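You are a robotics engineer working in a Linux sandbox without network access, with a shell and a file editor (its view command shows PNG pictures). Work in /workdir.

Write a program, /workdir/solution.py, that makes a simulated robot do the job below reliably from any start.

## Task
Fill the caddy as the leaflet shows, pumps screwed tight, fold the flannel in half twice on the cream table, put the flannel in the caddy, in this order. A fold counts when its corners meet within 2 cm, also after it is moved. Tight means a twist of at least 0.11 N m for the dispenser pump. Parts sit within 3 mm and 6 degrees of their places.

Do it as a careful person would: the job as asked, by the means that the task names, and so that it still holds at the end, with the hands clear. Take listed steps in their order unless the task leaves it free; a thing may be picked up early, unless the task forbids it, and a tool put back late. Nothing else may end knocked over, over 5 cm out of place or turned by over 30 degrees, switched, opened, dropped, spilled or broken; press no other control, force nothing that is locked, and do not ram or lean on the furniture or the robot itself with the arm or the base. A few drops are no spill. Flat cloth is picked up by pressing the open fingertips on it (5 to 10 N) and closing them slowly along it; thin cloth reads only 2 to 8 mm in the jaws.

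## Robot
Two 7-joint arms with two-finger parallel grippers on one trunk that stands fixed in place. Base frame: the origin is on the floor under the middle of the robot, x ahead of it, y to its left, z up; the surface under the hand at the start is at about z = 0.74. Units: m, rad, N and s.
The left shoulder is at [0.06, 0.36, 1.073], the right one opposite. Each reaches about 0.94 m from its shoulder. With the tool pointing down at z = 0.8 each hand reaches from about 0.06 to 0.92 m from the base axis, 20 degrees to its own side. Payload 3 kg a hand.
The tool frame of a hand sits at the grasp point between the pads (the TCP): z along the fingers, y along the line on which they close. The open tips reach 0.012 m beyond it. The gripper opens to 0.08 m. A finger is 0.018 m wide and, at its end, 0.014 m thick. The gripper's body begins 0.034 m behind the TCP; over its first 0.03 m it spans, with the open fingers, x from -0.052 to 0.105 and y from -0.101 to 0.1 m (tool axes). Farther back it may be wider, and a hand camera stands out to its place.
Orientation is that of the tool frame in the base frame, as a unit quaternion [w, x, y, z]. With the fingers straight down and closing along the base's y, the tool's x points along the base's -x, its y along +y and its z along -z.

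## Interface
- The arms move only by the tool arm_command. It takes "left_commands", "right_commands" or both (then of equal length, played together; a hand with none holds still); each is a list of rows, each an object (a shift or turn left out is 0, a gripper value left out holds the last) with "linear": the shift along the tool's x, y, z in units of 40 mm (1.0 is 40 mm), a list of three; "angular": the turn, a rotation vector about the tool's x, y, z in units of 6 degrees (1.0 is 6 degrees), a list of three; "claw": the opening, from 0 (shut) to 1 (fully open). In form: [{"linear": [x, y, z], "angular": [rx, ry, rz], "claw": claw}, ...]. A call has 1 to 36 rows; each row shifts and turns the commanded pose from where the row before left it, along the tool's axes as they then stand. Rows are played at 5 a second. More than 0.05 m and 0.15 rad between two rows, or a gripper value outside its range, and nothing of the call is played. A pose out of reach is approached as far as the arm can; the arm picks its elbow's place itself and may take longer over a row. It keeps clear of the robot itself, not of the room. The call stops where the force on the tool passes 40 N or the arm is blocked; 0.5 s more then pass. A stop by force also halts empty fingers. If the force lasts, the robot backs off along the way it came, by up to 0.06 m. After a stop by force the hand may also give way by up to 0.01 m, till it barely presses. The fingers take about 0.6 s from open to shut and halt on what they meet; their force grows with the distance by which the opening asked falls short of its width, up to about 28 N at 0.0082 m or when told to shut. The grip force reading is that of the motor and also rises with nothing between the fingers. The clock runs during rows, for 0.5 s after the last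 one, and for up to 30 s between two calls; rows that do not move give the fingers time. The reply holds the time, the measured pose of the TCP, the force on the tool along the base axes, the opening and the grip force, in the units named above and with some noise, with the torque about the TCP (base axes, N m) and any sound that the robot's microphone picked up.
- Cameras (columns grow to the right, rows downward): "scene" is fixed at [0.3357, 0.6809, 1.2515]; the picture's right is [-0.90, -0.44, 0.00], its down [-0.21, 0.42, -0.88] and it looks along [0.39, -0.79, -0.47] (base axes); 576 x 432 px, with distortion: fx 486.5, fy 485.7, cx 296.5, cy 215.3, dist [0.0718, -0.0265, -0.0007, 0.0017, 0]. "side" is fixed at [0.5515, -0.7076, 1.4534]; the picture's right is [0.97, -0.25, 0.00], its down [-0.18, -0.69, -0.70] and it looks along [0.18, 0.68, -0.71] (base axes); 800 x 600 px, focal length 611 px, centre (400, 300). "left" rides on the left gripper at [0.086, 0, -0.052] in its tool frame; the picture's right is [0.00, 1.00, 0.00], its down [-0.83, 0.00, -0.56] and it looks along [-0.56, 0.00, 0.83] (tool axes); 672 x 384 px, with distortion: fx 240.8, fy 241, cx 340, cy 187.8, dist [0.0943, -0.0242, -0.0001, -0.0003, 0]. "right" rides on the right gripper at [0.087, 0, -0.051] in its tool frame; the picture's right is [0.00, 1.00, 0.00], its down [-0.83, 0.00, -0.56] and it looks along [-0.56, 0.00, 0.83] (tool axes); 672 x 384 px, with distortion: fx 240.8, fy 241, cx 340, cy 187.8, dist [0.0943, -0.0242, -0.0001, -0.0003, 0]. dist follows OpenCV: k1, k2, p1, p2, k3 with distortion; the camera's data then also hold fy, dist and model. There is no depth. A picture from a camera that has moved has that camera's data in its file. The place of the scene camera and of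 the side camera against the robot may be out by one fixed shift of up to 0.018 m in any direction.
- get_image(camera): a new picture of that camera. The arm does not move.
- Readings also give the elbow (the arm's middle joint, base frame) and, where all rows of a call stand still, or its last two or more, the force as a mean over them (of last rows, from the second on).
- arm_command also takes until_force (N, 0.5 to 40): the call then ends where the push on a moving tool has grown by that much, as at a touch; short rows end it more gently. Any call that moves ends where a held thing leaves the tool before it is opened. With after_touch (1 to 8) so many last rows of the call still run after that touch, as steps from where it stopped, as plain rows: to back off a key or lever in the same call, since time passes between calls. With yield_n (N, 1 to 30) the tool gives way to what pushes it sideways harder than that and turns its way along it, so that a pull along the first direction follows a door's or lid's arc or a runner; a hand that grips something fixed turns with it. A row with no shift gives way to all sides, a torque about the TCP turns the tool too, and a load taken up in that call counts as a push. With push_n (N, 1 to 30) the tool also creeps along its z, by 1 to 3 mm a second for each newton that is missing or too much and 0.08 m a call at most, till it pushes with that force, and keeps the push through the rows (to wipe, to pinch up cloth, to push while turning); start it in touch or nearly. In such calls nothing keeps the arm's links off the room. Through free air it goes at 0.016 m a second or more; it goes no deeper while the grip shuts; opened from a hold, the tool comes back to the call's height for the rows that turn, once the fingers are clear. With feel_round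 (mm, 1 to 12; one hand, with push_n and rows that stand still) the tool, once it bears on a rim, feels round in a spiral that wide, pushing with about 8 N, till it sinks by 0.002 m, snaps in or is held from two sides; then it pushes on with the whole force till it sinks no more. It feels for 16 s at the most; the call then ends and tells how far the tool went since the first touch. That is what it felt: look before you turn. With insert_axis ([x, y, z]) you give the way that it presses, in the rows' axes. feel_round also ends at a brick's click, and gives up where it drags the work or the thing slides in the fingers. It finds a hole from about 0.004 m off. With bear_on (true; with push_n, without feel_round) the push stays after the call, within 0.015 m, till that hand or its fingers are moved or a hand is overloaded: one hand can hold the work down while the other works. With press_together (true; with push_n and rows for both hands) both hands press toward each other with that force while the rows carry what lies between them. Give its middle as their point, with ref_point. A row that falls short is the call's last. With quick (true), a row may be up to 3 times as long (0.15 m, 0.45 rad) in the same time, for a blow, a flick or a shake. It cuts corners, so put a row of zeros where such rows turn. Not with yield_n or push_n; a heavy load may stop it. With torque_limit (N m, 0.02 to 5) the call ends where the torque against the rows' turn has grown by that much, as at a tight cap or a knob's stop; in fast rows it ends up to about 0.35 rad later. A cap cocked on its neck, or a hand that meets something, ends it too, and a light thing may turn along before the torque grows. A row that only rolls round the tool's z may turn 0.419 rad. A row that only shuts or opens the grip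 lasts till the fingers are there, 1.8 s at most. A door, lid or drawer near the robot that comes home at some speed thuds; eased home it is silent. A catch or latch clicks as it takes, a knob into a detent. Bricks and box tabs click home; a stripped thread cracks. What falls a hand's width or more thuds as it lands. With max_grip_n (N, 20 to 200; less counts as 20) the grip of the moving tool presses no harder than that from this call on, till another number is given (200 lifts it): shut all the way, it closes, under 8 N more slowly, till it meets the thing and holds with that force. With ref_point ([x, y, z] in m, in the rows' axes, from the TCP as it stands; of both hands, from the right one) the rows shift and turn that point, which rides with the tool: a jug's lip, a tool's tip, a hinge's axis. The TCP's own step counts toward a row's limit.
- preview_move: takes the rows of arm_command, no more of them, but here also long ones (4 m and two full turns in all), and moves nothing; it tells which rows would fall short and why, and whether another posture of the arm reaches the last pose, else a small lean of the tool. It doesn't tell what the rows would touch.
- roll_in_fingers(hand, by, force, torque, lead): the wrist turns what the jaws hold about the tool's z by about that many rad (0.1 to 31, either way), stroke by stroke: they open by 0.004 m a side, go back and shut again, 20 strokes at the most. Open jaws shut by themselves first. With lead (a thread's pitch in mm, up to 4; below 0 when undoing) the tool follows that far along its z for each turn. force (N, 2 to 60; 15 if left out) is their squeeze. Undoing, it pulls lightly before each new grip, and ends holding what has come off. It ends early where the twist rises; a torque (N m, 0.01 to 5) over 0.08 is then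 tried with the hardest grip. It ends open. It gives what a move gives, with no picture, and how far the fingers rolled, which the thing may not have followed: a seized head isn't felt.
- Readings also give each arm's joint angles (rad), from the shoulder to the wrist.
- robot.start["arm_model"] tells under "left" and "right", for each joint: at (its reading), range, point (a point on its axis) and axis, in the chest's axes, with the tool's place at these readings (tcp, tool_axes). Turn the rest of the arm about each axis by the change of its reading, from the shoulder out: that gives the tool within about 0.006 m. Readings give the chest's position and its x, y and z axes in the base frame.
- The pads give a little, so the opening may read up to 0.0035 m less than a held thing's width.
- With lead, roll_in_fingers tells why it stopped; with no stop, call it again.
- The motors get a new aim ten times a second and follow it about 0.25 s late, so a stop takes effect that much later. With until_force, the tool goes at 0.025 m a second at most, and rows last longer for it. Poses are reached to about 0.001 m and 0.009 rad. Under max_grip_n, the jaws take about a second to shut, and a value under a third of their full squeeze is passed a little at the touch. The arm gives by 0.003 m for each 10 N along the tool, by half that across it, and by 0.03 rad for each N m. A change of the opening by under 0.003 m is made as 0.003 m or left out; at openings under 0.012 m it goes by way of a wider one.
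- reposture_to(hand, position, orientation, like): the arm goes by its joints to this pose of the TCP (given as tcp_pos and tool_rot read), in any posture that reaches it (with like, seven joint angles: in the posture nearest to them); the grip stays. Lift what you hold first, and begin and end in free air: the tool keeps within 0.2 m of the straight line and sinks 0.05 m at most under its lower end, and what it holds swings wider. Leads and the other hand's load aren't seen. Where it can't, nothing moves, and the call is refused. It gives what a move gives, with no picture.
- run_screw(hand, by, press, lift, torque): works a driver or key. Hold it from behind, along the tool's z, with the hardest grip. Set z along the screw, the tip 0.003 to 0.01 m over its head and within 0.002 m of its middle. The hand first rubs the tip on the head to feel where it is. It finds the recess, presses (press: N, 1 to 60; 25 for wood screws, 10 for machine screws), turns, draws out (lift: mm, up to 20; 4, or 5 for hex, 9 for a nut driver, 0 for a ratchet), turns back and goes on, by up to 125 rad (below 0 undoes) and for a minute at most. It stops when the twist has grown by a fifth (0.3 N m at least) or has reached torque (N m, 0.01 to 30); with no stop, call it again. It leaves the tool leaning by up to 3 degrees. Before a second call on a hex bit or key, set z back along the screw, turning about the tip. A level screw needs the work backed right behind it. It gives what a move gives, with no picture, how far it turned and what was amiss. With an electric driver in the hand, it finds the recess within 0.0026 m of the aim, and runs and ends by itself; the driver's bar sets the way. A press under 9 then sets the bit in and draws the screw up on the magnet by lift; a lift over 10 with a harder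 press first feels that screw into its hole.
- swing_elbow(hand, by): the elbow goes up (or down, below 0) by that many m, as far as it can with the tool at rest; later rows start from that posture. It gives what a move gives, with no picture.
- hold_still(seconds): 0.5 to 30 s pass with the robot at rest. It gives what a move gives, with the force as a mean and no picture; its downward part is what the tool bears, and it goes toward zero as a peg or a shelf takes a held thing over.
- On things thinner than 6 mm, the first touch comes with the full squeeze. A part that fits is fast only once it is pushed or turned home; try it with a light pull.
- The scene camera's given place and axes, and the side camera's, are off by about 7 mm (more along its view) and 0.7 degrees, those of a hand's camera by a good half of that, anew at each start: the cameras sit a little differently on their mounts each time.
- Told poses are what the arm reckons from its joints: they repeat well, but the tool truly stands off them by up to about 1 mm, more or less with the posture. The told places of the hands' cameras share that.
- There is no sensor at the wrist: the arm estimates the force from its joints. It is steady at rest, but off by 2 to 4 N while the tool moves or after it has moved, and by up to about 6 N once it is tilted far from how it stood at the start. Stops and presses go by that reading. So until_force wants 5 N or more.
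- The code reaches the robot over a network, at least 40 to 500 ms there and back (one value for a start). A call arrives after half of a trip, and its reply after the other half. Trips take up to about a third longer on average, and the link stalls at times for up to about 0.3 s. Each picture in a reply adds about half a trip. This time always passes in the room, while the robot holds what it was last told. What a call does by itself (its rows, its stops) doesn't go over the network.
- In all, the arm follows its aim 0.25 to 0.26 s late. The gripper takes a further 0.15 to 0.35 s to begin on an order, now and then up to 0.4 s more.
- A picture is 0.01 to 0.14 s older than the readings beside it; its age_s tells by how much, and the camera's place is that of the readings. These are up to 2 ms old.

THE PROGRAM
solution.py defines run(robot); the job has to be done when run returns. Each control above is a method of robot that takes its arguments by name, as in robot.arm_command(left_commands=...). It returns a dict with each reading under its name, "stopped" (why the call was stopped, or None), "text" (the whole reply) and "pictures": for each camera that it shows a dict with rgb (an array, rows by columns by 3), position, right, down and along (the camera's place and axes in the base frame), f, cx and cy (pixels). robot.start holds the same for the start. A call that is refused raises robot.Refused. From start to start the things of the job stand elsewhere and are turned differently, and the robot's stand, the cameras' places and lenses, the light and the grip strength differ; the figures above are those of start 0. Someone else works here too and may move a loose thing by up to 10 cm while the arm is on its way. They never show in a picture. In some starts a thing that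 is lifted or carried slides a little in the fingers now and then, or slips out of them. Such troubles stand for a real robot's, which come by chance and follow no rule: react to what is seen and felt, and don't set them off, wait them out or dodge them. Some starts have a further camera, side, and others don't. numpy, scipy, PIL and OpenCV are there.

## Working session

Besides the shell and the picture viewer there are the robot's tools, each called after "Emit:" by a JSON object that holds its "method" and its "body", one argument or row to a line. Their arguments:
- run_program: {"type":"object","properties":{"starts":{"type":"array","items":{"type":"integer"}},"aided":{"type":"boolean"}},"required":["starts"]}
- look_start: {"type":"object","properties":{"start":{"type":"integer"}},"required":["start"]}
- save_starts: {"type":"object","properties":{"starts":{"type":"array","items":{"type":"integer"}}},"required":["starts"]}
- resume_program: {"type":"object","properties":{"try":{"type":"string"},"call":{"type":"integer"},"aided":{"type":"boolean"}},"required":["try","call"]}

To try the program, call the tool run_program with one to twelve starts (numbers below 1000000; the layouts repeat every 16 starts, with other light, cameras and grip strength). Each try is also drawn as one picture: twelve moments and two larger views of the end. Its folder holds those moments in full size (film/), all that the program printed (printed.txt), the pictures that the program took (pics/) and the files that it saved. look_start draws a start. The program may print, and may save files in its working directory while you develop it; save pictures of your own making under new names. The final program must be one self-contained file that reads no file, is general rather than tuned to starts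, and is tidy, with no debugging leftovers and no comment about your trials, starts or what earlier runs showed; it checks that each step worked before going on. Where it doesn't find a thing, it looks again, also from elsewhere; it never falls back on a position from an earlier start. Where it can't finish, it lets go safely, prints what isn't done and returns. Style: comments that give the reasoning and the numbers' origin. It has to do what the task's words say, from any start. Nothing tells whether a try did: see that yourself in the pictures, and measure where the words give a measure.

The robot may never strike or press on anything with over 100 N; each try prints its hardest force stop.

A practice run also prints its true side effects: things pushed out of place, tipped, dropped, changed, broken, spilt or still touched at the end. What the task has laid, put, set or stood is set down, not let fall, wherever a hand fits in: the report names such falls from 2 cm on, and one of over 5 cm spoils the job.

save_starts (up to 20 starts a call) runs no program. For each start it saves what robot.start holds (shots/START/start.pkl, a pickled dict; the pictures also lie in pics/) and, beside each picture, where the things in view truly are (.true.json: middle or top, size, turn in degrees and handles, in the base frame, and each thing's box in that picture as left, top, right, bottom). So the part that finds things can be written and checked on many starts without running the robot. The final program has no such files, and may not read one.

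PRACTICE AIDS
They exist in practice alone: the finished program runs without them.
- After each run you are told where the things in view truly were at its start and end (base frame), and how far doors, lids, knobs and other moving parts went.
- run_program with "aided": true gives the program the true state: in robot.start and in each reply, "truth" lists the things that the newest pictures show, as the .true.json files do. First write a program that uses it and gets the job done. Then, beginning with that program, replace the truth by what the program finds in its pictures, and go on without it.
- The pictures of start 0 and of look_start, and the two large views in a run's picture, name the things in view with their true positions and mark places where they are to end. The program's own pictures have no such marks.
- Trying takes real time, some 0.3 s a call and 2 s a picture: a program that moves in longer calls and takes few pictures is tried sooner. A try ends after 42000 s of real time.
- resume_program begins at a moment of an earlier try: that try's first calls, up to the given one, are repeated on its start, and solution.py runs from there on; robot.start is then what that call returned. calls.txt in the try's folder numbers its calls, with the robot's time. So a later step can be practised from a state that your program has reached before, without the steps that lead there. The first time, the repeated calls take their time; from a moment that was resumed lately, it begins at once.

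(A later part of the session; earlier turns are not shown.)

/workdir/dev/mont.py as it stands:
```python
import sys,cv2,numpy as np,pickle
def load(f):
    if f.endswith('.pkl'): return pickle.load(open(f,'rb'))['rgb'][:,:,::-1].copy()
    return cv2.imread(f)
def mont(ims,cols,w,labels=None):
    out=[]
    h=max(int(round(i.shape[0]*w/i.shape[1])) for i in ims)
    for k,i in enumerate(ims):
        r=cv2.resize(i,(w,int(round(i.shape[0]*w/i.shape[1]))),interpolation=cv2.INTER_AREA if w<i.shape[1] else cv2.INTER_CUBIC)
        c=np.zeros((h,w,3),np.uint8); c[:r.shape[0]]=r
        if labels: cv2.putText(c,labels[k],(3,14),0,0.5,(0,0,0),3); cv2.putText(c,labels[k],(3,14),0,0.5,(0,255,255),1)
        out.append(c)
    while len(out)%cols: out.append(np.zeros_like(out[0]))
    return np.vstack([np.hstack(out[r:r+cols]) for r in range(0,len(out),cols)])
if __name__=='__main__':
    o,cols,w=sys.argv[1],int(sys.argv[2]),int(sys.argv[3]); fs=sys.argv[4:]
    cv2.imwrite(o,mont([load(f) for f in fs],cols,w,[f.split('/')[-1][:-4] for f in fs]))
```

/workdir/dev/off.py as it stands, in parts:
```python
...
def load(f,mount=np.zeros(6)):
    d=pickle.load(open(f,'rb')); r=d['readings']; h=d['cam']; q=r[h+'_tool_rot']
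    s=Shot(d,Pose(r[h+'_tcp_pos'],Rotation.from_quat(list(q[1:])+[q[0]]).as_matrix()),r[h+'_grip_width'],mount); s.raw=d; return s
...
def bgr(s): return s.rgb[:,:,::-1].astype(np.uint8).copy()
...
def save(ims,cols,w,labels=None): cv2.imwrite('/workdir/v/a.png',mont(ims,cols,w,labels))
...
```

```bash
cd /workdir; cat dev/sim.py dev/simfall.py; cat dev/fake.py | head -80
```

```text
# kinematic stub with perfect perception, for the rigid steps: tests planning, reach and collisions
import sys,pickle,json,glob,time,os,io,contextlib
from off import *
import off; off.ROLL=19
def layout(k):
    if k<16:
        T={}
        for f in glob.glob(f'/workdir/shots/{k}/pics/*.true.json'):
            d=json.load(open(f)); d=d['things'] if isinstance(d,dict) else d
            T.update({t['name']:t for t in d if 'centre' in t})
        T.setdefault('pump holder',dict(centre=[0.65,-0.45],yaw=-100))
        return [Pose.standing(*T[n]['centre'][:2],T[n]['yaw']) for n in('caddy','soap bar','hand wash bottle','hand lotion bottle','pump holder')]
    r=np.random.RandomState(k); U=r.uniform
    while True:
        P=[Pose.standing(U(.79,.855),U(-.35,-.17),U(-120,-60)),Pose.standing(U(.595,.73),U(-.23,0),U(-33,33)),Pose.standing(U(.595,.73),U(-.225,-.1),U(-122,-58)),Pose.standing(U(.6,.68),U(-.33,-.275),U(-122,-53)),Pose.standing(U(.6,.725),U(-.505,-.39),U(-122,-60))]
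        W=[Thing(b,p) for b,p in zip((CADDY,SOAP,WASH,LOTION,HOLDER),P)]
        if all(max(a.gap(b.pose.points(b.body.skin)),b.gap(a.pose.points(a.body.skin)))>0.012 for a,b in itertools.combinations(W,2)): return P
class Stub:
    class Refused(Exception): pass
    def __init__(s,k):
        s.start=pickle.load(open(f'/workdir/shots/{k%16}/start.pkl','rb')); s.s={a:b for a,b in s.start.items() if a!='pictures'}; s.notes=[]; s.low=(1,None)
    def arm_command(s,**kw):
        for h in('left','right'):
            rows=kw.get(h+'_commands')
            if not rows: continue
            q=s.s[h+'_tool_rot']; R=Rotation.from_quat(list(q[1:])+[q[0]]).as_matrix(); p=np.array(s.s[h+'_tcp_pos']); hand=getattr(s.A,h)
            for r in rows:
                l=np.array(r['linear'])*.04; a=np.radians(np.array(r['angular'])*6); assert np.linalg.norm(l)<=.05 and np.linalg.norm(a)<=.15
                p=p+R@l; R=R@rotation(a); P=Pose(p,R)
                if 'claw' in r: s.s[h+'_grip_width']=r['claw']*.08 if r['claw']>0 else s.w
                if hand.stretch(P)>0.70 or not -116<hand.twist(P)*(1 if h=='right' else -1)<175: s.notes.append(('FAR',p.round(3),round(hand.stretch(P),3),round(hand.twist(P))))
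                if h=='right' and s.sc.caddy.pose is not None and not s.sliding:
                    ro=s.sc.room(P.points(gripper(round(s.s[h+'_grip_width'],3))),*([s.F.carried[0]] if s.F.carried else s.skip))
                    if ro<s.low[0]: s.low=(ro,p.round(3))
            q=Rotation.from_matrix(R).as_quat(); s.s[h+'_tool_rot']=[q[3],*q[:3]]; s.s[h+'_tcp_pos']=p; n=len(rows)
        s.s['time']+=n*.2+.8
        return dict(s.s)
    def roll_in_fingers(s,**k): s.s['right_grip_width']=0.048; return {**s.s,'fingers rolled':18.8,'stopped':'the twist at the wrist rose'}
Hand.look=lambda s:None
Scene.confirm=lambda s,t,sh:True
Scene.missing=lambda s,sh:[]
Scene.locate=lambda s,t:None
Filling.refit_in_hand=lambda s,sh,any_way:None
Filling.seen_down=lambda s,p,b:(s.hand.travel(s.hand.overhead(s.hand.pose)),True)[1]
def one(k,prep=None):
    st=Stub(k); A=st.A=Arms(st); sc=st.sc=Scene(A.right); F=st.F=Filling(A,sc); st.skip=[]; st.sliding=False; out=[]
    for t,p in zip(sc.things,layout(k)): t.pose=p
    for t,x in zip(sc.pumps,(-0.03,0.03)): t.pose=sc.holder.pose@Pose.standing(x,0,0,0.075)
    sc.home=sc.caddy.pose; sc.heaps=[Thing(Body('f','pink',[Prism(rectangle(0.2,0.22),0,0.04)]),Pose.standing(0.77,0.28,0))]
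    g=F.grasp
    def grasp(t,held,op,w):
        st.w=w; st.skip=[t]; r=g(t,held,op,w); st.sliding=t is sc.caddy; P=A.right.pose
        if not st.sliding: out.append('%s %d/%d'%(t.body.name[-4:],tilt_of(P),A.right.twist(P)))
        return r
    F.grasp=grasp; sl=F.slide
    sa=F.set_aside
    def aside(t):
        r=sa(t); out.append('ASIDE' if r else 'noaside'); return r
    F.set_aside=aside
    def slide(*goals):
        a=sc.caddy.pose; r=sl(*goals); st.sliding=False; st.skip=[]; b=sc.caddy.pose
        out.append('SLIDE(%d,%d,%d)'%(*((b.xy-a.xy)*1000),b.yaw-a.yaw))
        return r
    sd=F.straddle
    def straddle(p,b): out.append('STRADDLE'); st.skip=[p]; return sd(p,b)
    F.straddle=straddle
    F.slide=slide; t0=time.time()
    if prep: prep(sc)
    try:
        F.put_in(sc.soap)
        first=os.environ.get('LF') and F.planner.transfer(sc.lotion,alike(LOTION,F.pocket(sc.lotion)),int(os.environ['LF']))
        for part in (sc.lotion,sc.wash) if first else (sc.wash,sc.lotion): F.put_in(part)
        for b in (sc.lotion,sc.wash):
            try: F.fit_pump(b)
            except Trouble as e: out.append('RE'); F.recover(); F.fit_pump(b)
        F.put_back(); out.append('off %d,%d,%d'%(*((sc.caddy.pose.xy-sc.home.xy)*1000),sc.caddy.pose.yaw-sc.home.yaw))
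    except Trouble as e: out.append('FAIL '+str(e))
    print(k,*out,'low %.1f'%(st.low[0]*1000),st.notes[:1],'t%d cpu%d'%(st.s['time'],time.time()-t0),flush=True)
if __name__=='__main__':
    for k in eval(sys.argv[1]): one(k)
from sim import *
def prep(k):
    def f(sc):
        r=np.random.RandomState(k); which=k%4; t=[sc.soap,sc.wash,sc.lotion,sc.pumps[0]][which]
        if which>0: sc.soap.pose=sc.caddy.pose@Pose.standing(POCKET_X,0,0,FLOOR)
        if which>1: sc.wash.pose=sc.caddy.pose@Pose.standing(POCKET_X,-POCKET_Y,0,FLOOR)
        if which>2: sc.lotion.pose=sc.caddy.pose@Pose.standing(POCKET_X,POCKET_Y,0,FLOOR)
        A=[a for a in ATTITUDES[t.body] if a is not ON_END]
        while True:
            xy=np.array([r.uniform(.6,.88),r.uniform(-.42,0.0)]); t.pose=resting(t.body,yawed(r.uniform(0,360))@A[r.randint(len(A))],xy,TABLE+FLOOR*sc.caddy.under(at(xy,0)))
            P=t.pose.points(t.body.skin)
            if min(o.gap(P+[0,0,0.004]) for o in sc.known(t))>0.003 and P[:,0].min()>0.57: break
        print(k,'   fallen',t.body.name,xy,'top',round(heading(t.pose.R[:,2])),'in' if sc.caddy.under(at(xy,0)) else '')
    return f
import sim; L0=sim.layout; sim.layout=lambda k:L0((k//4*5+k)%16)
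for k in eval(sys.argv[1]): one(k,prep(k))
# dry run of solution.py against a kinematic stub; pictures are replayed by tag from earlier runs
import sys,pickle,json,os,numpy as np
from scipy.spatial.transform import Rotation as Ro
k=int(sys.argv[1]) if len(sys.argv)>1 else 0
os.makedirs(f'/tmp/fake_start{k}',exist_ok=True); os.chdir(f'/tmp/fake_start{k}')
MAP={}
class F:
    class Refused(Exception): pass
    def __init__(s):
        s.start=pickle.load(open(f'/workdir/shots/{k%16}/start.pkl','rb')); t=json.load(open(f'/workdir/shots/{k%16}/pics/000_scene.true.json')); s.start['truth']=t
        s.s={a:b for a,b in s.start.items() if a!='pictures'}; s.s['text']=''
    def arm_command(s,**kw):
        for h in('left','right'):
            rows=kw.get(h+'_commands')
            if not rows: continue
            assert len(rows)<=36
            q=s.s[h+'_tool_rot']; R=Ro.from_quat(list(q[1:])+[q[0]]).as_matrix(); p=np.array(s.s[h+'_tcp_pos'])
            for r in rows:
                l=np.array(r.get('linear',[0,0,0]))*.04; a=np.radians(np.array(r.get('angular',[0,0,0]))*6); assert np.linalg.norm(l)<=.05 and np.linalg.norm(a)<=.15
                p=p+R@l; R=R@Ro.from_rotvec(a).as_matrix()
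                if 'claw' in r: s.s[h+'_grip_width']=max(r['claw']*.08,.004)
                hand=[x for x in g['S'].A.hands if x.name==h][0] if hasattr(g['S'].__dict__.get('A'),'hands') else None
            q=Ro.from_matrix(R).as_quat(); s.s[h+'_tool_rot']=[q[3],*q[:3]]; s.s[h+'_tcp_pos']=p.round(4).tolist(); n=len(rows)
            sh=np.array([0.06,0.36 if h=='left' else -0.36,1.073]); z=R[:,2]; arm=p-0.207*z-sh; st=np.hypot(arm@z,np.linalg.norm(arm-(arm@z)*z)-0.088)
            if st>0.70: print('FAR',h,p.round(3),round(st,3))
        s.s['time']+=n*.2+.8
        return dict(s.s)
    def get_image(s,camera):
        tag=g['S'].tag; f='/workdir/runs/'+MAP.get(tag,f'{os.environ.get("SRC","008_start8")}/shot_{tag}')+'.pkl'
        return {'pictures':{camera:pickle.load(open(f,'rb')) if os.path.exists(f) else s.start['pictures'][camera]},'text':''}
g={}; exec(compile(open('/workdir/solution.py').read(),'solution.py','exec'),g)
g['Shot'].finger_mask=lambda s:np.zeros(s.size,bool)
g['run'](F())
```

```bash
cd /workdir; sed -n 118,134p runs/017_start102/log.txt | cut -c1-150; cat > /tmp/v3.py <<'E'
from off import *
d='runs/017_start102'; fs=sorted(glob.glob(d+'/shot_*.pkl'))[-2:]; ims=[]
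for f in fs:
    s=load(f); ims.append(bgr(s))
t=s.raw['readings']['truth']; t=t['things'] if isinstance(t,dict) else t
for x in t: print({k:v for k,v in x.items() if k!='box'})
save(ims,2,800)
E
./py /tmp/v3.py | cut -c1-250
```

```text
pump end True pump e=1.5,1.5,0.5 y-2.7 tilt 0/0.0 hand lotion e=1.4,0.6,-0.0 y0.7 tilt 0/0.0 spout -1 []
DONE fit_pump hand lotion #109 t=307
move pump cost 51 w 0.031 op 0.055 pick [ 0.7225 -0.5318  0.8305] 11 0 put -35 0 #109 t=307
#111 shot 036 right
  fit True [0.84] a0.90 pump e=2.4,0.1,0.5 y-0.2 tilt 0/0.0
  descend True dz 0.5 w 0.055 [-0.7  0.1  1.2] #112 t=316
#115 t=323.9 heard: thud stopped in row 16 (right hand): the held thing left the tool; the commanded pose is now the measured one
  ! move_to the pump slipped out of the fingers #115 t=324
#117 shot 037 right
#119 shot 038 right
  fit True [0.95, 0.95, 0.95] a0.93 caddy e=1.1,-0.5,0.0 y0.2 tilt 0/0.0
#121 shot 039 right
#123 shot 040 right
  fit True [0.79, 0.8, 0.8] a1.00 pump holder e=0.7,-0.4,0.5 y-0.2 tilt 0/0.0
#125 shot 041 right
#127 shot 042 right
  fit True [0.46, 0.5, 0.68] a0.84 pump e=-1.2,-3.1,2.3 y-7.8 tilt 71/74.3
{'name': 'caddy', 'centre': [0.684, -0.145, 0.755], 'size': [0.26, 0.196, 0.03], 'yaw': -97.0, 'tilt': 0, 'foot_top_z': [0.74, 0.77]}
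{'name': 'hand wash bottle', 'centre': [0.627, -0.043, 0.795], 'size': [0.046, 0.046, 0.098], 'yaw': -97.0, 'tilt': 0, 'foot_top_z': [0.746, 0.844]}
{'name': 'hand lotion bottle', 'centre': [0.763, -0.058, 0.795], 'size': [0.046, 0.046, 0.098], 'yaw': -97.0, 'tilt': 0, 'foot_top_z': [0.746, 0.844]}
{'name': 'soap bar', 'centre': [0.695, -0.051, 0.777], 'size': [0.046, 0.024, 0.062], 'yaw': 83.0, 'tilt': 0, 'foot_top_z': [0.746, 0.808]}
{'name': 'dispenser pump', 'centre': [0.756, -0.058, 0.822], 'size': [0.032, 0.046, 0.105], 'yaw': -95.0, 'tilt': 0, 'foot_top_z': [0.77, 0.875]}
{'name': 'dispenser pump', 'centre': [0.619, -0.136, 0.762], 'size': [0.032, 0.046, 0.105], 'yaw': -107.0, 'tilt': 71, 'foot_top_z': [0.721, 0.803]}
{'name': 'flannel', 'centre': [0.765, 0.273, 0.761], 'corners': [[0.864, 0.297, 0.744], [0.692, 0.39, 0.743], [0.717, 0.223, 0.758], [0.808, 0.173, 0.743]], 'top_z': 0.798, 'own_corners': [[0.864, 0.297, 0.744], [0.808, 0.173, 0.743], [0.818, 0.22, 0
{'name': 'cream table', 'top': [0.915, -0.02, 0.74], 'size': [1.28, 0.7], 'yaw': -90.0}
{'name': 'caddy', 'top': [0.68, -0.176, 0.746], 'size': [0.186, 0.184], 'yaw': -97.0}
{'name': 'pump holder', 'centre': [0.724, -0.502, 0.777], 'size': [0.11, 0.06, 0.075], 'yaw': -97.0, 'tilt': 0, 'foot_top_z': [0.74, 0.815]}
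```

View /workdir/v/a.png

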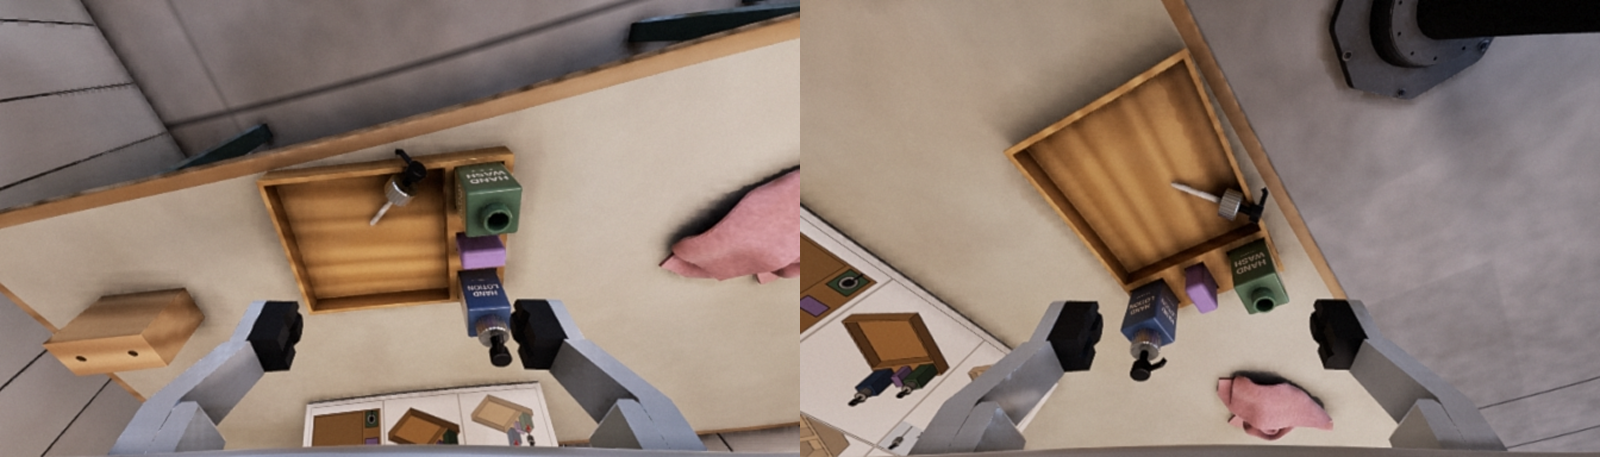

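```bash
cd /workdir; grep -E "^#(4[6-9]|5[0-2]) " runs/017_start104/rows.txt | sed 's/ j=\[[^]]*\]//' | cut -c1-230; echo; grep -E "^#(3[4-8]|13[1-5]) " runs/017_start109/rows.txt | sed 's/ j=\[[^]]*\]//' | cut -c1-230; echo;  grep -E "^#11[2-6] " runs/017_start102/rows.txt | sed 's/ j=\[[^]]*\]//' | cut -c1-230; grep -l "left the tool" runs/*/rows.txt; for k in 103 106; do echo == $k; grep -E "  !|^slid|^over|stopped" runs/017_start$k/log.txt | grep -v " cloth " | tail -12 | cut -c1-190; done
```

```text
#46 t=102.4 arm_ r14 p=[0.6501, -0.1896, 0.8607] F=[-1.6, -2.1, -0.9] w=0.07 g=0.1 
#48 t=106.0 arm_ r11 p=[0.6506, -0.1873, 0.812] F=[-1.8, 0.2, 0.6] w=0.07 g=0.1 
#49 t=108.1 arm_ r1 p=[0.6503, -0.1872, 0.8119] F=[-2.0, 0.2, 0.7] w=0.0461 g=37.9 
#50 t=109.6 arm_ r3 p=[0.6507, -0.1868, 0.8562] F=[-2.9, 0.8, -1.1] w=0.0366 g=0.0 
#51 t=110.5 arm_ r1 p=[0.6501, -0.187, 0.8603] F=[-2.7, 0.6, -1.4] w=0.0 g=29.5 stopped in row 1 (right hand): the held thing left the tool; the commanded pose is now the measured one
#52 t=111.7 arm_ r1 p=[0.6499, -0.1872, 0.9015] F=[-1.5, -1.8, 0.1] w=0.0 g=29.2 

#34 t=71.9 arm_ r11 p=[0.7262, -0.001, 0.7857] F=[-2.1, 3.2, 1.5] w=0.07 g=0.1 
#35 t=73.9 arm_ r1 p=[0.7262, -0.001, 0.7857] F=[-1.8, 3.2, 1.8] w=0.0462 g=43.7 
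#36 t=75.2 arm_ r3 p=[0.726, -0.0011, 0.8299] F=[-0.9, 2.3, -0.6] w=0.0462 g=42.8 
#37 t=76.8 arm_ r20 p=[0.7494, -0.052, 0.8299] F=[-0.1, 2.7, 0.9] w=0.0196 g=0.1 stopped in row 5 (right hand): the held thing left the tool; the commanded pose is now the measured one
#38 t=77.9 arm_ r2 p=[0.7493, -0.0522, 0.9016] F=[-0.7, 3.5, -0.4] w=0.0 g=31.8 
#132 t=272.5 arm_ r11 p=[0.6275, -0.3063, 0.812] F=[-0.1, 3.1, 0.8] w=0.0696 g=0.0 
#133 t=274.5 arm_ r1 p=[0.6276, -0.3062, 0.8121] F=[-0.1, 3.1, 0.4] w=0.046 g=43.0 
#134 t=276.5 arm_ r6 p=[0.6278, -0.3064, 0.8813] F=[-2.9, 1.0, -1.5] w=0.0238 g=0.1 stopped in row 5 (right hand): the held thing left the tool; the commanded pose is now the measured one
#135 t=277.4 arm_ r1 p=[0.6278, -0.306, 0.9014] F=[-1.7, 3.5, 0.3] w=0.0 g=33.0 

#112 t=316.2 arm_ r12 p=[0.7224, -0.5328, 0.831] F=[-0.7, 0.1, 1.2] w=0.055 g=0.0 
#113 t=318.0 arm_ r1 p=[0.7223, -0.5318, 0.8313] F=[-0.5, 0.3, 2.2] w=0.0308 g=28.0 
#114 t=320.2 arm_ r7 p=[0.7221, -0.5312, 0.9339] F=[-0.4, -0.4, -1.5] w=0.0308 g=28.0 
#115 t=323.9 arm_ r21 p=[0.6435, -0.1237, 0.9339] F=[0.4, -0.4, -0.8] w=0.0 g=17.4 heard: thud stopped in row 16 (right hand): the held thing left the tool; the commanded pose is now the measured one
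#116 t=325.5 arm_ r4 p=[0.6198, -0.1262, 0.9822] F=[0.1, 0.6, -0.2] w=0.0801 g=0.0 
runs/008_start4/rows.txt
runs/008_start8/rows.txt
runs/009_start37/rows.txt
runs/010_start16/rows.txt
runs/011_start16/rows.txt
runs/011_start32/rows.txt
runs/017_start102/rows.txt
runs/017_start104/rows.txt
runs/017_start109/rows.txt
runs/018_start5/rows.txt
runs/018_start53/rows.txt
== 103
over0 #148 t=457 gaps [161, 197, 263, 279, 322, 326] ('sides', array([0.2492, 0.2786]), 'area 0.0614', 'folds', None, array([0.7697, 0.1339]))
  ! pinch the flannel lies where the hand cannot take it #151 t=460
over0 #153 t=465 gaps [161, 197, 263, 279, 322, 326] ('sides', array([0.2501, 0.2793]), 'area 0.0615', 'folds', None, array([0.77  , 0.1342]))
  ! pinch the flannel lies where the hand cannot take it #156 t=468
over0 #158 t=471 gaps [161, 197, 263, 279, 322, 326] ('sides', array([0.2503, 0.2796]), 'area 0.0614', 'folds', None, array([0.7698, 0.1343]))
  ! pinch the flannel lies where the hand cannot take it #161 t=474
over0 #163 t=478 gaps [161, 197, 263, 279, 322, 326] ('sides', array([0.2499, 0.2791]), 'area 0.0612', 'folds', None, array([0.7695, 0.1343]))
  ! pinch the flannel lies where the hand cannot take it #166 t=480
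over0 #168 t=484 gaps [161, 197, 263, 279, 322, 326] ('sides', array([0.249 , 0.2792]), 'area 0.0614', 'folds', None, array([0.7699, 0.1337]))
  ! pinch the flannel lies where the hand cannot take it #171 t=487
over0 #173 t=491 gaps [161, 197, 263, 279, 322, 326] ('sides', array([0.2494, 0.2795]), 'area 0.0614', 'folds', None, array([0.7701, 0.1341]))
  ! pinch the flannel lies where the hand cannot take it #176 t=495
== 106
over0 #149 t=476 gaps [269, 270, 271, 277, 376, 392] ('sides', array([0.2803, 0.2887]), 'area 0.0759', 'folds', 0, array([0.7782, 0.1518]))
  ! pinch the flannel lies where the hand cannot take it #152 t=480
over0 #154 t=484 gaps [269, 270, 271, 277, 376, 392] ('sides', array([0.2801, 0.2881]), 'area 0.0759', 'folds', 0, array([0.7779, 0.152 ]))
  ! pinch the flannel lies where the hand cannot take it #157 t=488
over0 #159 t=492 gaps [269, 270, 271, 277, 376, 392] ('sides', array([0.2796, 0.288 ]), 'area 0.0758', 'folds', 0, array([0.7779, 0.152 ]))
  ! pinch the flannel lies where the hand cannot take it #162 t=495
over0 #164 t=500 gaps [269, 270, 271, 277, 376, 392] ('sides', array([0.2806, 0.2879]), 'area 0.0761', 'folds', 0, array([0.7784, 0.1518]))
  ! pinch the flannel lies where the hand cannot take it #167 t=503
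over0 #169 t=507 gaps [269, 270, 271, 277, 376, 392] ('sides', array([0.2805, 0.2877]), 'area 0.0760', 'folds', 0, array([0.7778, 0.1522]))
  ! pinch the flannel lies where the hand cannot take it #172 t=510
over0 #174 t=514 gaps [269, 270, 271, 277, 376, 392] ('sides', array([0.2798, 0.289 ]), 'area 0.0760', 'folds', 0, array([0.7781, 0.1518]))
  ! pinch the flannel lies where the hand cannot take it #177 t=518
```

```bash
cd /workdir; ls; wc -l src/*.py dev/*.py; cat src/00_head.py src/10_geometry.py src/20_things.py
```

```text
__pycache__
dev
pics
py
runs
shots
solution.py
src
src_011
src_013
src_016
src_017
start0
v
    18 src/00_head.py
   109 src/10_geometry.py
   158 src/20_things.py
   143 src/30_pictures.py
   170 src/40_fitting.py
   103 src/45_outline.py
   176 src/50_motion.py
   164 src/60_scene.py
    99 src/65_planning.py
   100 src/67_sliding.py
   325 src/70_filling.py
   318 src/80_flannel.py
    51 src/90_run.py
    25 dev/cal.py
    19 dev/cam.py
    13 dev/e1.py
   161 dev/e10.py
    24 dev/e11.py
    66 dev/e12.py
    31 dev/e13.py
    16 dev/e2.py
    22 dev/e3.py
    39 dev/e4.py
    99 dev/e5.py
   132 dev/e6.py
   124 dev/e7.py
   147 dev/e8.py
   159 dev/e9.py
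    33 dev/fake.py
   123 dev/lib0.py
    17 dev/mont.py
    29 dev/off.py
     1 dev/plan.py
    16 dev/pumpfit.py
    50 dev/r1.py
     9 dev/r2.py
    57 dev/r3.py
     6 dev/shrink.py
    80 dev/sim.py
    13 dev/simcloth.py
    16 dev/simfall.py
    41 dev/spy.py
    11 dev/tab.py
    16 dev/top.py
    22 dev/tops.py
  3551 total
"""Fill the basin caddy as its leaflet shows, fold the flannel twice and lay it in the tray."""
import collections
import contextlib
import functools
import heapq
import itertools
import math

import cv2
import numpy as np
from scipy.optimize import least_squares
from scipy.spatial.transform import Rotation


class Trouble(Exception):
    """A step can't be completed."""


# ---------------------------------------------------------------------------------------------
# Geometry. Lengths are in m; headings, yaws and leans are in degrees.
# ---------------------------------------------------------------------------------------------
TABLE = 0.74
UP = np.array([0.0, 0.0, 1.0])


def unit(v):
    return np.asarray(v, float) / np.linalg.norm(v)


def heading(v):
    return math.degrees(math.atan2(v[1], v[0]))


def towards(angle):
    return np.array([math.cos(math.radians(angle)), math.sin(math.radians(angle))])


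def wrap(angle, period=360.0):
    return (angle + period / 2) % period - period / 2


def at(xy, z):
    return np.array([xy[0], xy[1], z])


def dist(a, b):
    return float(np.linalg.norm(np.subtract(a, b)))


def rotation(vector):
    return Rotation.from_rotvec(vector).as_matrix()


def rotvec(matrix):
    return Rotation.from_matrix(matrix).as_rotvec()


def yawed(angle):
    (c, s) = towards(angle)
    return np.array([[c, -s, 0.0], [s, c, 0.0], [0.0, 0.0, 1.0]])


def tipped(lean, toward):
    """The turn that swings a thing's lower end by `lean` toward the heading `toward`."""
    return rotation(at(towards(toward - 90), 0.0) * math.radians(lean))


def tool(yaw=0.0, lean=0.0, toward=None):
    """Fingers down, the hand's camera looking along `yaw`; then the fingers lean `toward`."""
    return tipped(lean, yaw if toward is None else toward) @ yawed(yaw) @ np.diag([-1.0, 1.0, -1.0])


def box_corners(low, high):
    return np.array(list(itertools.product(*zip(low, high))), float)


class Pose:
    """A place and an orientation."""

    def __init__(self, p, R):
        self.p, self.R = np.array(p, float), np.array(R, float)

    @classmethod
    def standing(cls, x, y, yaw, z=TABLE):
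        return cls([x, y, z], yawed(yaw))

    def __matmul__(self, other):
        return Pose(self.points(other.p), self.R @ other.R)

    def points(self, local):
        return np.asarray(local, float) @ self.R.T + self.p

    def local(self, points):
        return (np.asarray(points, float) - self.p) @ self.R

    def inverse(self):
        return Pose(-self.p @ self.R, self.R.T)

    def shifted(self, by):
        return Pose(self.p + by, self.R)

    def raised_to(self, z):
        return Pose(at(self.p, z), self.R)

    def turned(self, angle):
        return Pose(self.p, self.R @ yawed(angle))

    def nudged(self, step):
        """Shifted by step[:3] and turned by step[3:] (rad), both along its own axes."""
        return self @ Pose(step[:3], rotation(step[3:]))

    def between(self, other, share):
        return Pose(self.p + (other.p - self.p) * share,
                    self.R @ rotation(rotvec(self.R.T @ other.R) * share))

    def angle_to(self, other):
        return math.degrees(np.linalg.norm(rotvec(self.R.T @ other.R)))

    @property
    def xy(self):
        return self.p[:2]

    @property
    def yaw(self):
        return heading(self.R[:, 0])


# ---------------------------------------------------------------------------------------------
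# The things, as measured. Each has its origin in the middle of its underside, z up.
# ---------------------------------------------------------------------------------------------
# Mixes of red, green and blue in which a thing is darker than what lies round it. Wood has 0.55 as
# much blue as red in light and in shade, so NOT_WOOD is zero all over it. The other three are about
# zero on all that is grey, so that shadows, gloss and lettering make no edges.
GREY, ANY_CHANGE, NOT_WOOD = np.ones(3) / 3, np.zeros(3), np.array([-0.55, 0.0, 1.0])
NOT_PURPLE, NOT_BLUE, NOT_GREEN = np.array([[-0.8, 2.0, -1.2], [1.0, 0.0, -0.9], [2.0, -2.2, 0.3]])


def rectangle(length, width, x=0.0, y=0.0):
    return np.array([[1, -1], [1, 1], [-1, 1], [-1, -1]]) * [length / 2, width / 2] + [x, y]


def circle(diameter):
    """Twenty corners; 1.008 sets the sides as far inside the circle as the corners are outside."""
    return np.array([towards(a) for a in range(0, 360, 18)]) * diameter / 2 * 1.008


def shell(low, high, pitch=0.011):
    """Points all over the surface of a box."""
    steps = [np.linspace(a, b, 1 + math.ceil((b - a) / pitch)) for a, b in zip(low, high)]
    grid = np.stack(np.meshgrid(*steps), -1).reshape(-1, 3)
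    return grid[((grid == low) | (grid == high)).any(1)]


class Prism:
    """An upright convex piece. Its edges are looked for in the colour mix `dark_in`, if any."""

    def __init__(self, polygon, bottom, top, dark_in=None, rounding=0.0):
        self.dark_in, self.rounding = dark_in, rounding
        self.corners = np.array([at(p, z) for z in (bottom, top) for p in polygon])
        self.low, self.high = self.corners.min(0), self.corners.max(0)
        sides = [at(unit([d[1], -d[0]]), 0.0) for d in np.roll(polygon, -1, axis=0) - polygon]
        self.normals = np.array(sides + [UP, -UP])
        self.offsets = (self.corners @ self.normals.T).max(0)
        self.edges = []
        for k, side in enumerate(sides):
            after = (k + 1) % len(sides)
            inward = -rounding * (side + sides[k - 1]), -rounding * (side + sides[after])
            low = [at(polygon[i], bottom + rounding) + d for i, d in zip((k, after), inward)]
            high = [at(polygon[i], top - rounding) + d for i, d in zip((k, after), inward)]
            self.edges += [(*low, side, -UP), (*high, side, UP), (low[0], high[0], side, sides[k - 1])]

    def contour(self, eye):
        """Its edges that stand against the background as seen from `eye`: (from, to, outward, mix)."""
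        found = []
        for a, b, one, other in self.edges if self.dark_in is not None else ():
            sight = eye - (a + b) / 2
            if (one @ sight > 0) != (other @ sight > 0):
                out = unit(np.cross(b - a, sight))
                out *= np.sign(out @ (one + other))
                found.append((a + out * self.rounding, b + out * self.rounding, out, self.dark_in))
        return found

    def core(self):
        """Points inside it, well off its faces."""
        size = self.high - self.low
        inset = np.minimum(0.2 * size, 0.012)
        steps = [np.linspace(a, b, max(4, round(length / 0.025)))
                 for a, b, length in zip(self.low + inset, self.high - inset, size)]
        return np.array(list(itertools.product(*steps)))

    def gap(self, points):
        """How near these points come to it, at the least."""
        return (points @ self.normals.T - self.offsets).max(1).min()

    def hides(self, points, eye, margin):
        """Which of the sight lines from these points to `eye` pass within `margin` of it."""
        slopes = (eye - points) @ self.normals.T + 1e-12
        shares = (self.offsets + margin - points @ self.normals.T) / slopes
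        return np.where(slopes < 0, shares, 0.0).max(1) < np.where(slopes > 0, shares, 1.0).min(1)


class Body:
    """A shape: `prisms` as seen (the first has its colour), `openings` in its top, `solids` as felt.

    It is the same again after a turn by `symmetry` about its z, and is gripped at one of the
    heights `grips` on that axis.
    """

    def __init__(self, name, colour, prisms, symmetry=360.0, grips=(), openings=(), solids=None):
        self.name, self.colour, self.symmetry, self.grips = name, colour, symmetry, grips
        self.prisms, self.openings, self.solids = prisms, openings, solids or prisms
        self.corners = np.vstack([prism.corners for prism in prisms])
        self.size = prisms[0].high - prisms[0].low
        self.middle = prisms[0].corners.mean(0)
        self.skin = np.vstack([shell(prism.low, prism.high) for prism in prisms])
        coloured = [prism for prism in prisms if prism.dark_in is prisms[0].dark_in]
        self.coloured = np.vstack([prism.corners for prism in coloured])
        self.core = np.vstack([prism.core() for prism in coloured])
        self.telling = 32 * len(coloured)     # so many points of the core have to be in sight

    def rims(self):
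        """The edges of the openings: going outward from the top face, it gets darker."""
        top = self.corners[:, 2].max()
        for polygon in self.openings:
            for a, b in zip(polygon, np.roll(polygon, -1, axis=0)):
                yield at(a, top), at(b, top), at(unit([a[1] - b[1], b[0] - a[0]]), 0.0), -GREY


# The caddy's x runs from the pockets to the tray; -y is its front, with the hand wash's pocket.
POCKET_X, POCKET_Y, TRAY_X = -0.0966, 0.0677, 0.031
FLOOR, RIM = 0.006, 0.030
WALLS = [rectangle(0.26, 0.006, 0.0, -0.095), rectangle(0.26, 0.006, 0.0, 0.095),
         rectangle(0.006, 0.196, 0.127), rectangle(0.009, 0.196, -0.1255), rectangle(0.0104, 0.196, -0.0672),
         rectangle(0.0485, 0.0304, POCKET_X, -0.0283), rectangle(0.0485, 0.0304, POCKET_X, 0.0283)]
CADDY = Body('caddy', 'wood', [Prism(rectangle(0.26, 0.196), 0.0, RIM, NOT_WOOD)],
             openings=[rectangle(0.186, 0.184, TRAY_X), rectangle(0.0485, 0.0262, POCKET_X),
                       rectangle(0.0485, 0.0485, POCKET_X, POCKET_Y),
                       rectangle(0.0485, 0.0485, POCKET_X, -POCKET_Y)],
             solids=[Prism(rectangle(0.26, 0.196), 0.0, FLOOR)] + [Prism(wall, 0.0, RIM) for wall in WALLS])
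SOAP = Body('soap', 'purple', [Prism(rectangle(0.046, 0.024), 0.0, 0.062, NOT_PURPLE, 0.004)], 180.0,
            (0.046, 0.053, 0.016))
NECK_TOP = 0.098
LOTION, WASH = (
    Body(name, colour, [Prism(rectangle(0.046, 0.046), 0.0, 0.084, mix, 0.003), Prism(circle(0.024), 0.084, NECK_TOP)],
         90.0, (0.072, 0.078), [circle(0.017)])
    for name, colour, mix in (('hand lotion', 'blue', NOT_BLUE), ('hand wash', 'green', NOT_GREEN)))
HOLDER = Body('pump holder', 'wood', [Prism(rectangle(0.11, 0.06), 0.0, 0.075, NOT_WOOD)], 180.0)
# A pump's origin is the underside of its collar; the spout points along -y. Its prisms are the
# head, the spout, its nozzle, the stem, the chrome collar and the dip tube.
COLLAR, TUBE = 0.031, 0.062
LOOSE, TIGHT = NECK_TOP - 0.003, NECK_TOP - 0.012     # the collar's height on its bottle
PUMP = Body('pump', 'black', [
    Prism(circle(0.0195), 0.031, 0.0425, GREY, 0.0005),
    Prism(rectangle(0.0058, 0.025, 0.0, -0.0125), 0.0345, 0.0402, GREY, 0.0025),
    Prism(rectangle(0.005, 0.007, 0.0, -0.0255), 0.0325, 0.0385, GREY, 0.002),
    Prism(circle(0.008), 0.018, 0.031, GREY), Prism(circle(COLLAR), 0.0, 0.018, ANY_CHANGE),
    Prism(circle(0.0055), -TUBE, 0.0, ANY_CHANGE)], grips=(0.0155,))


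class Thing:
    """A body and where it is; its pose is None while that isn't known."""

    def __init__(self, body, pose=None):
        self.body, self.pose = body, pose

    @property
    def middle(self):
        return self.pose.points(self.body.middle)

    @property
    def upright(self):
        return abs(self.pose.R[2, 2]) > 0.98

    def under(self, point):
        return all(np.abs(self.pose.local(point)[:2]) < self.body.size[:2] / 2)

    def gap(self, points):
        local = self.pose.local(points)
        return min(solid.gap(local) for solid in self.body.solids)

    def hides(self, points, eye, margin=0.0015):
        local, eye = self.pose.local(points), self.pose.local(eye)
        return np.any([solid.hides(local, eye, margin) for solid in self.body.solids], axis=0)
```

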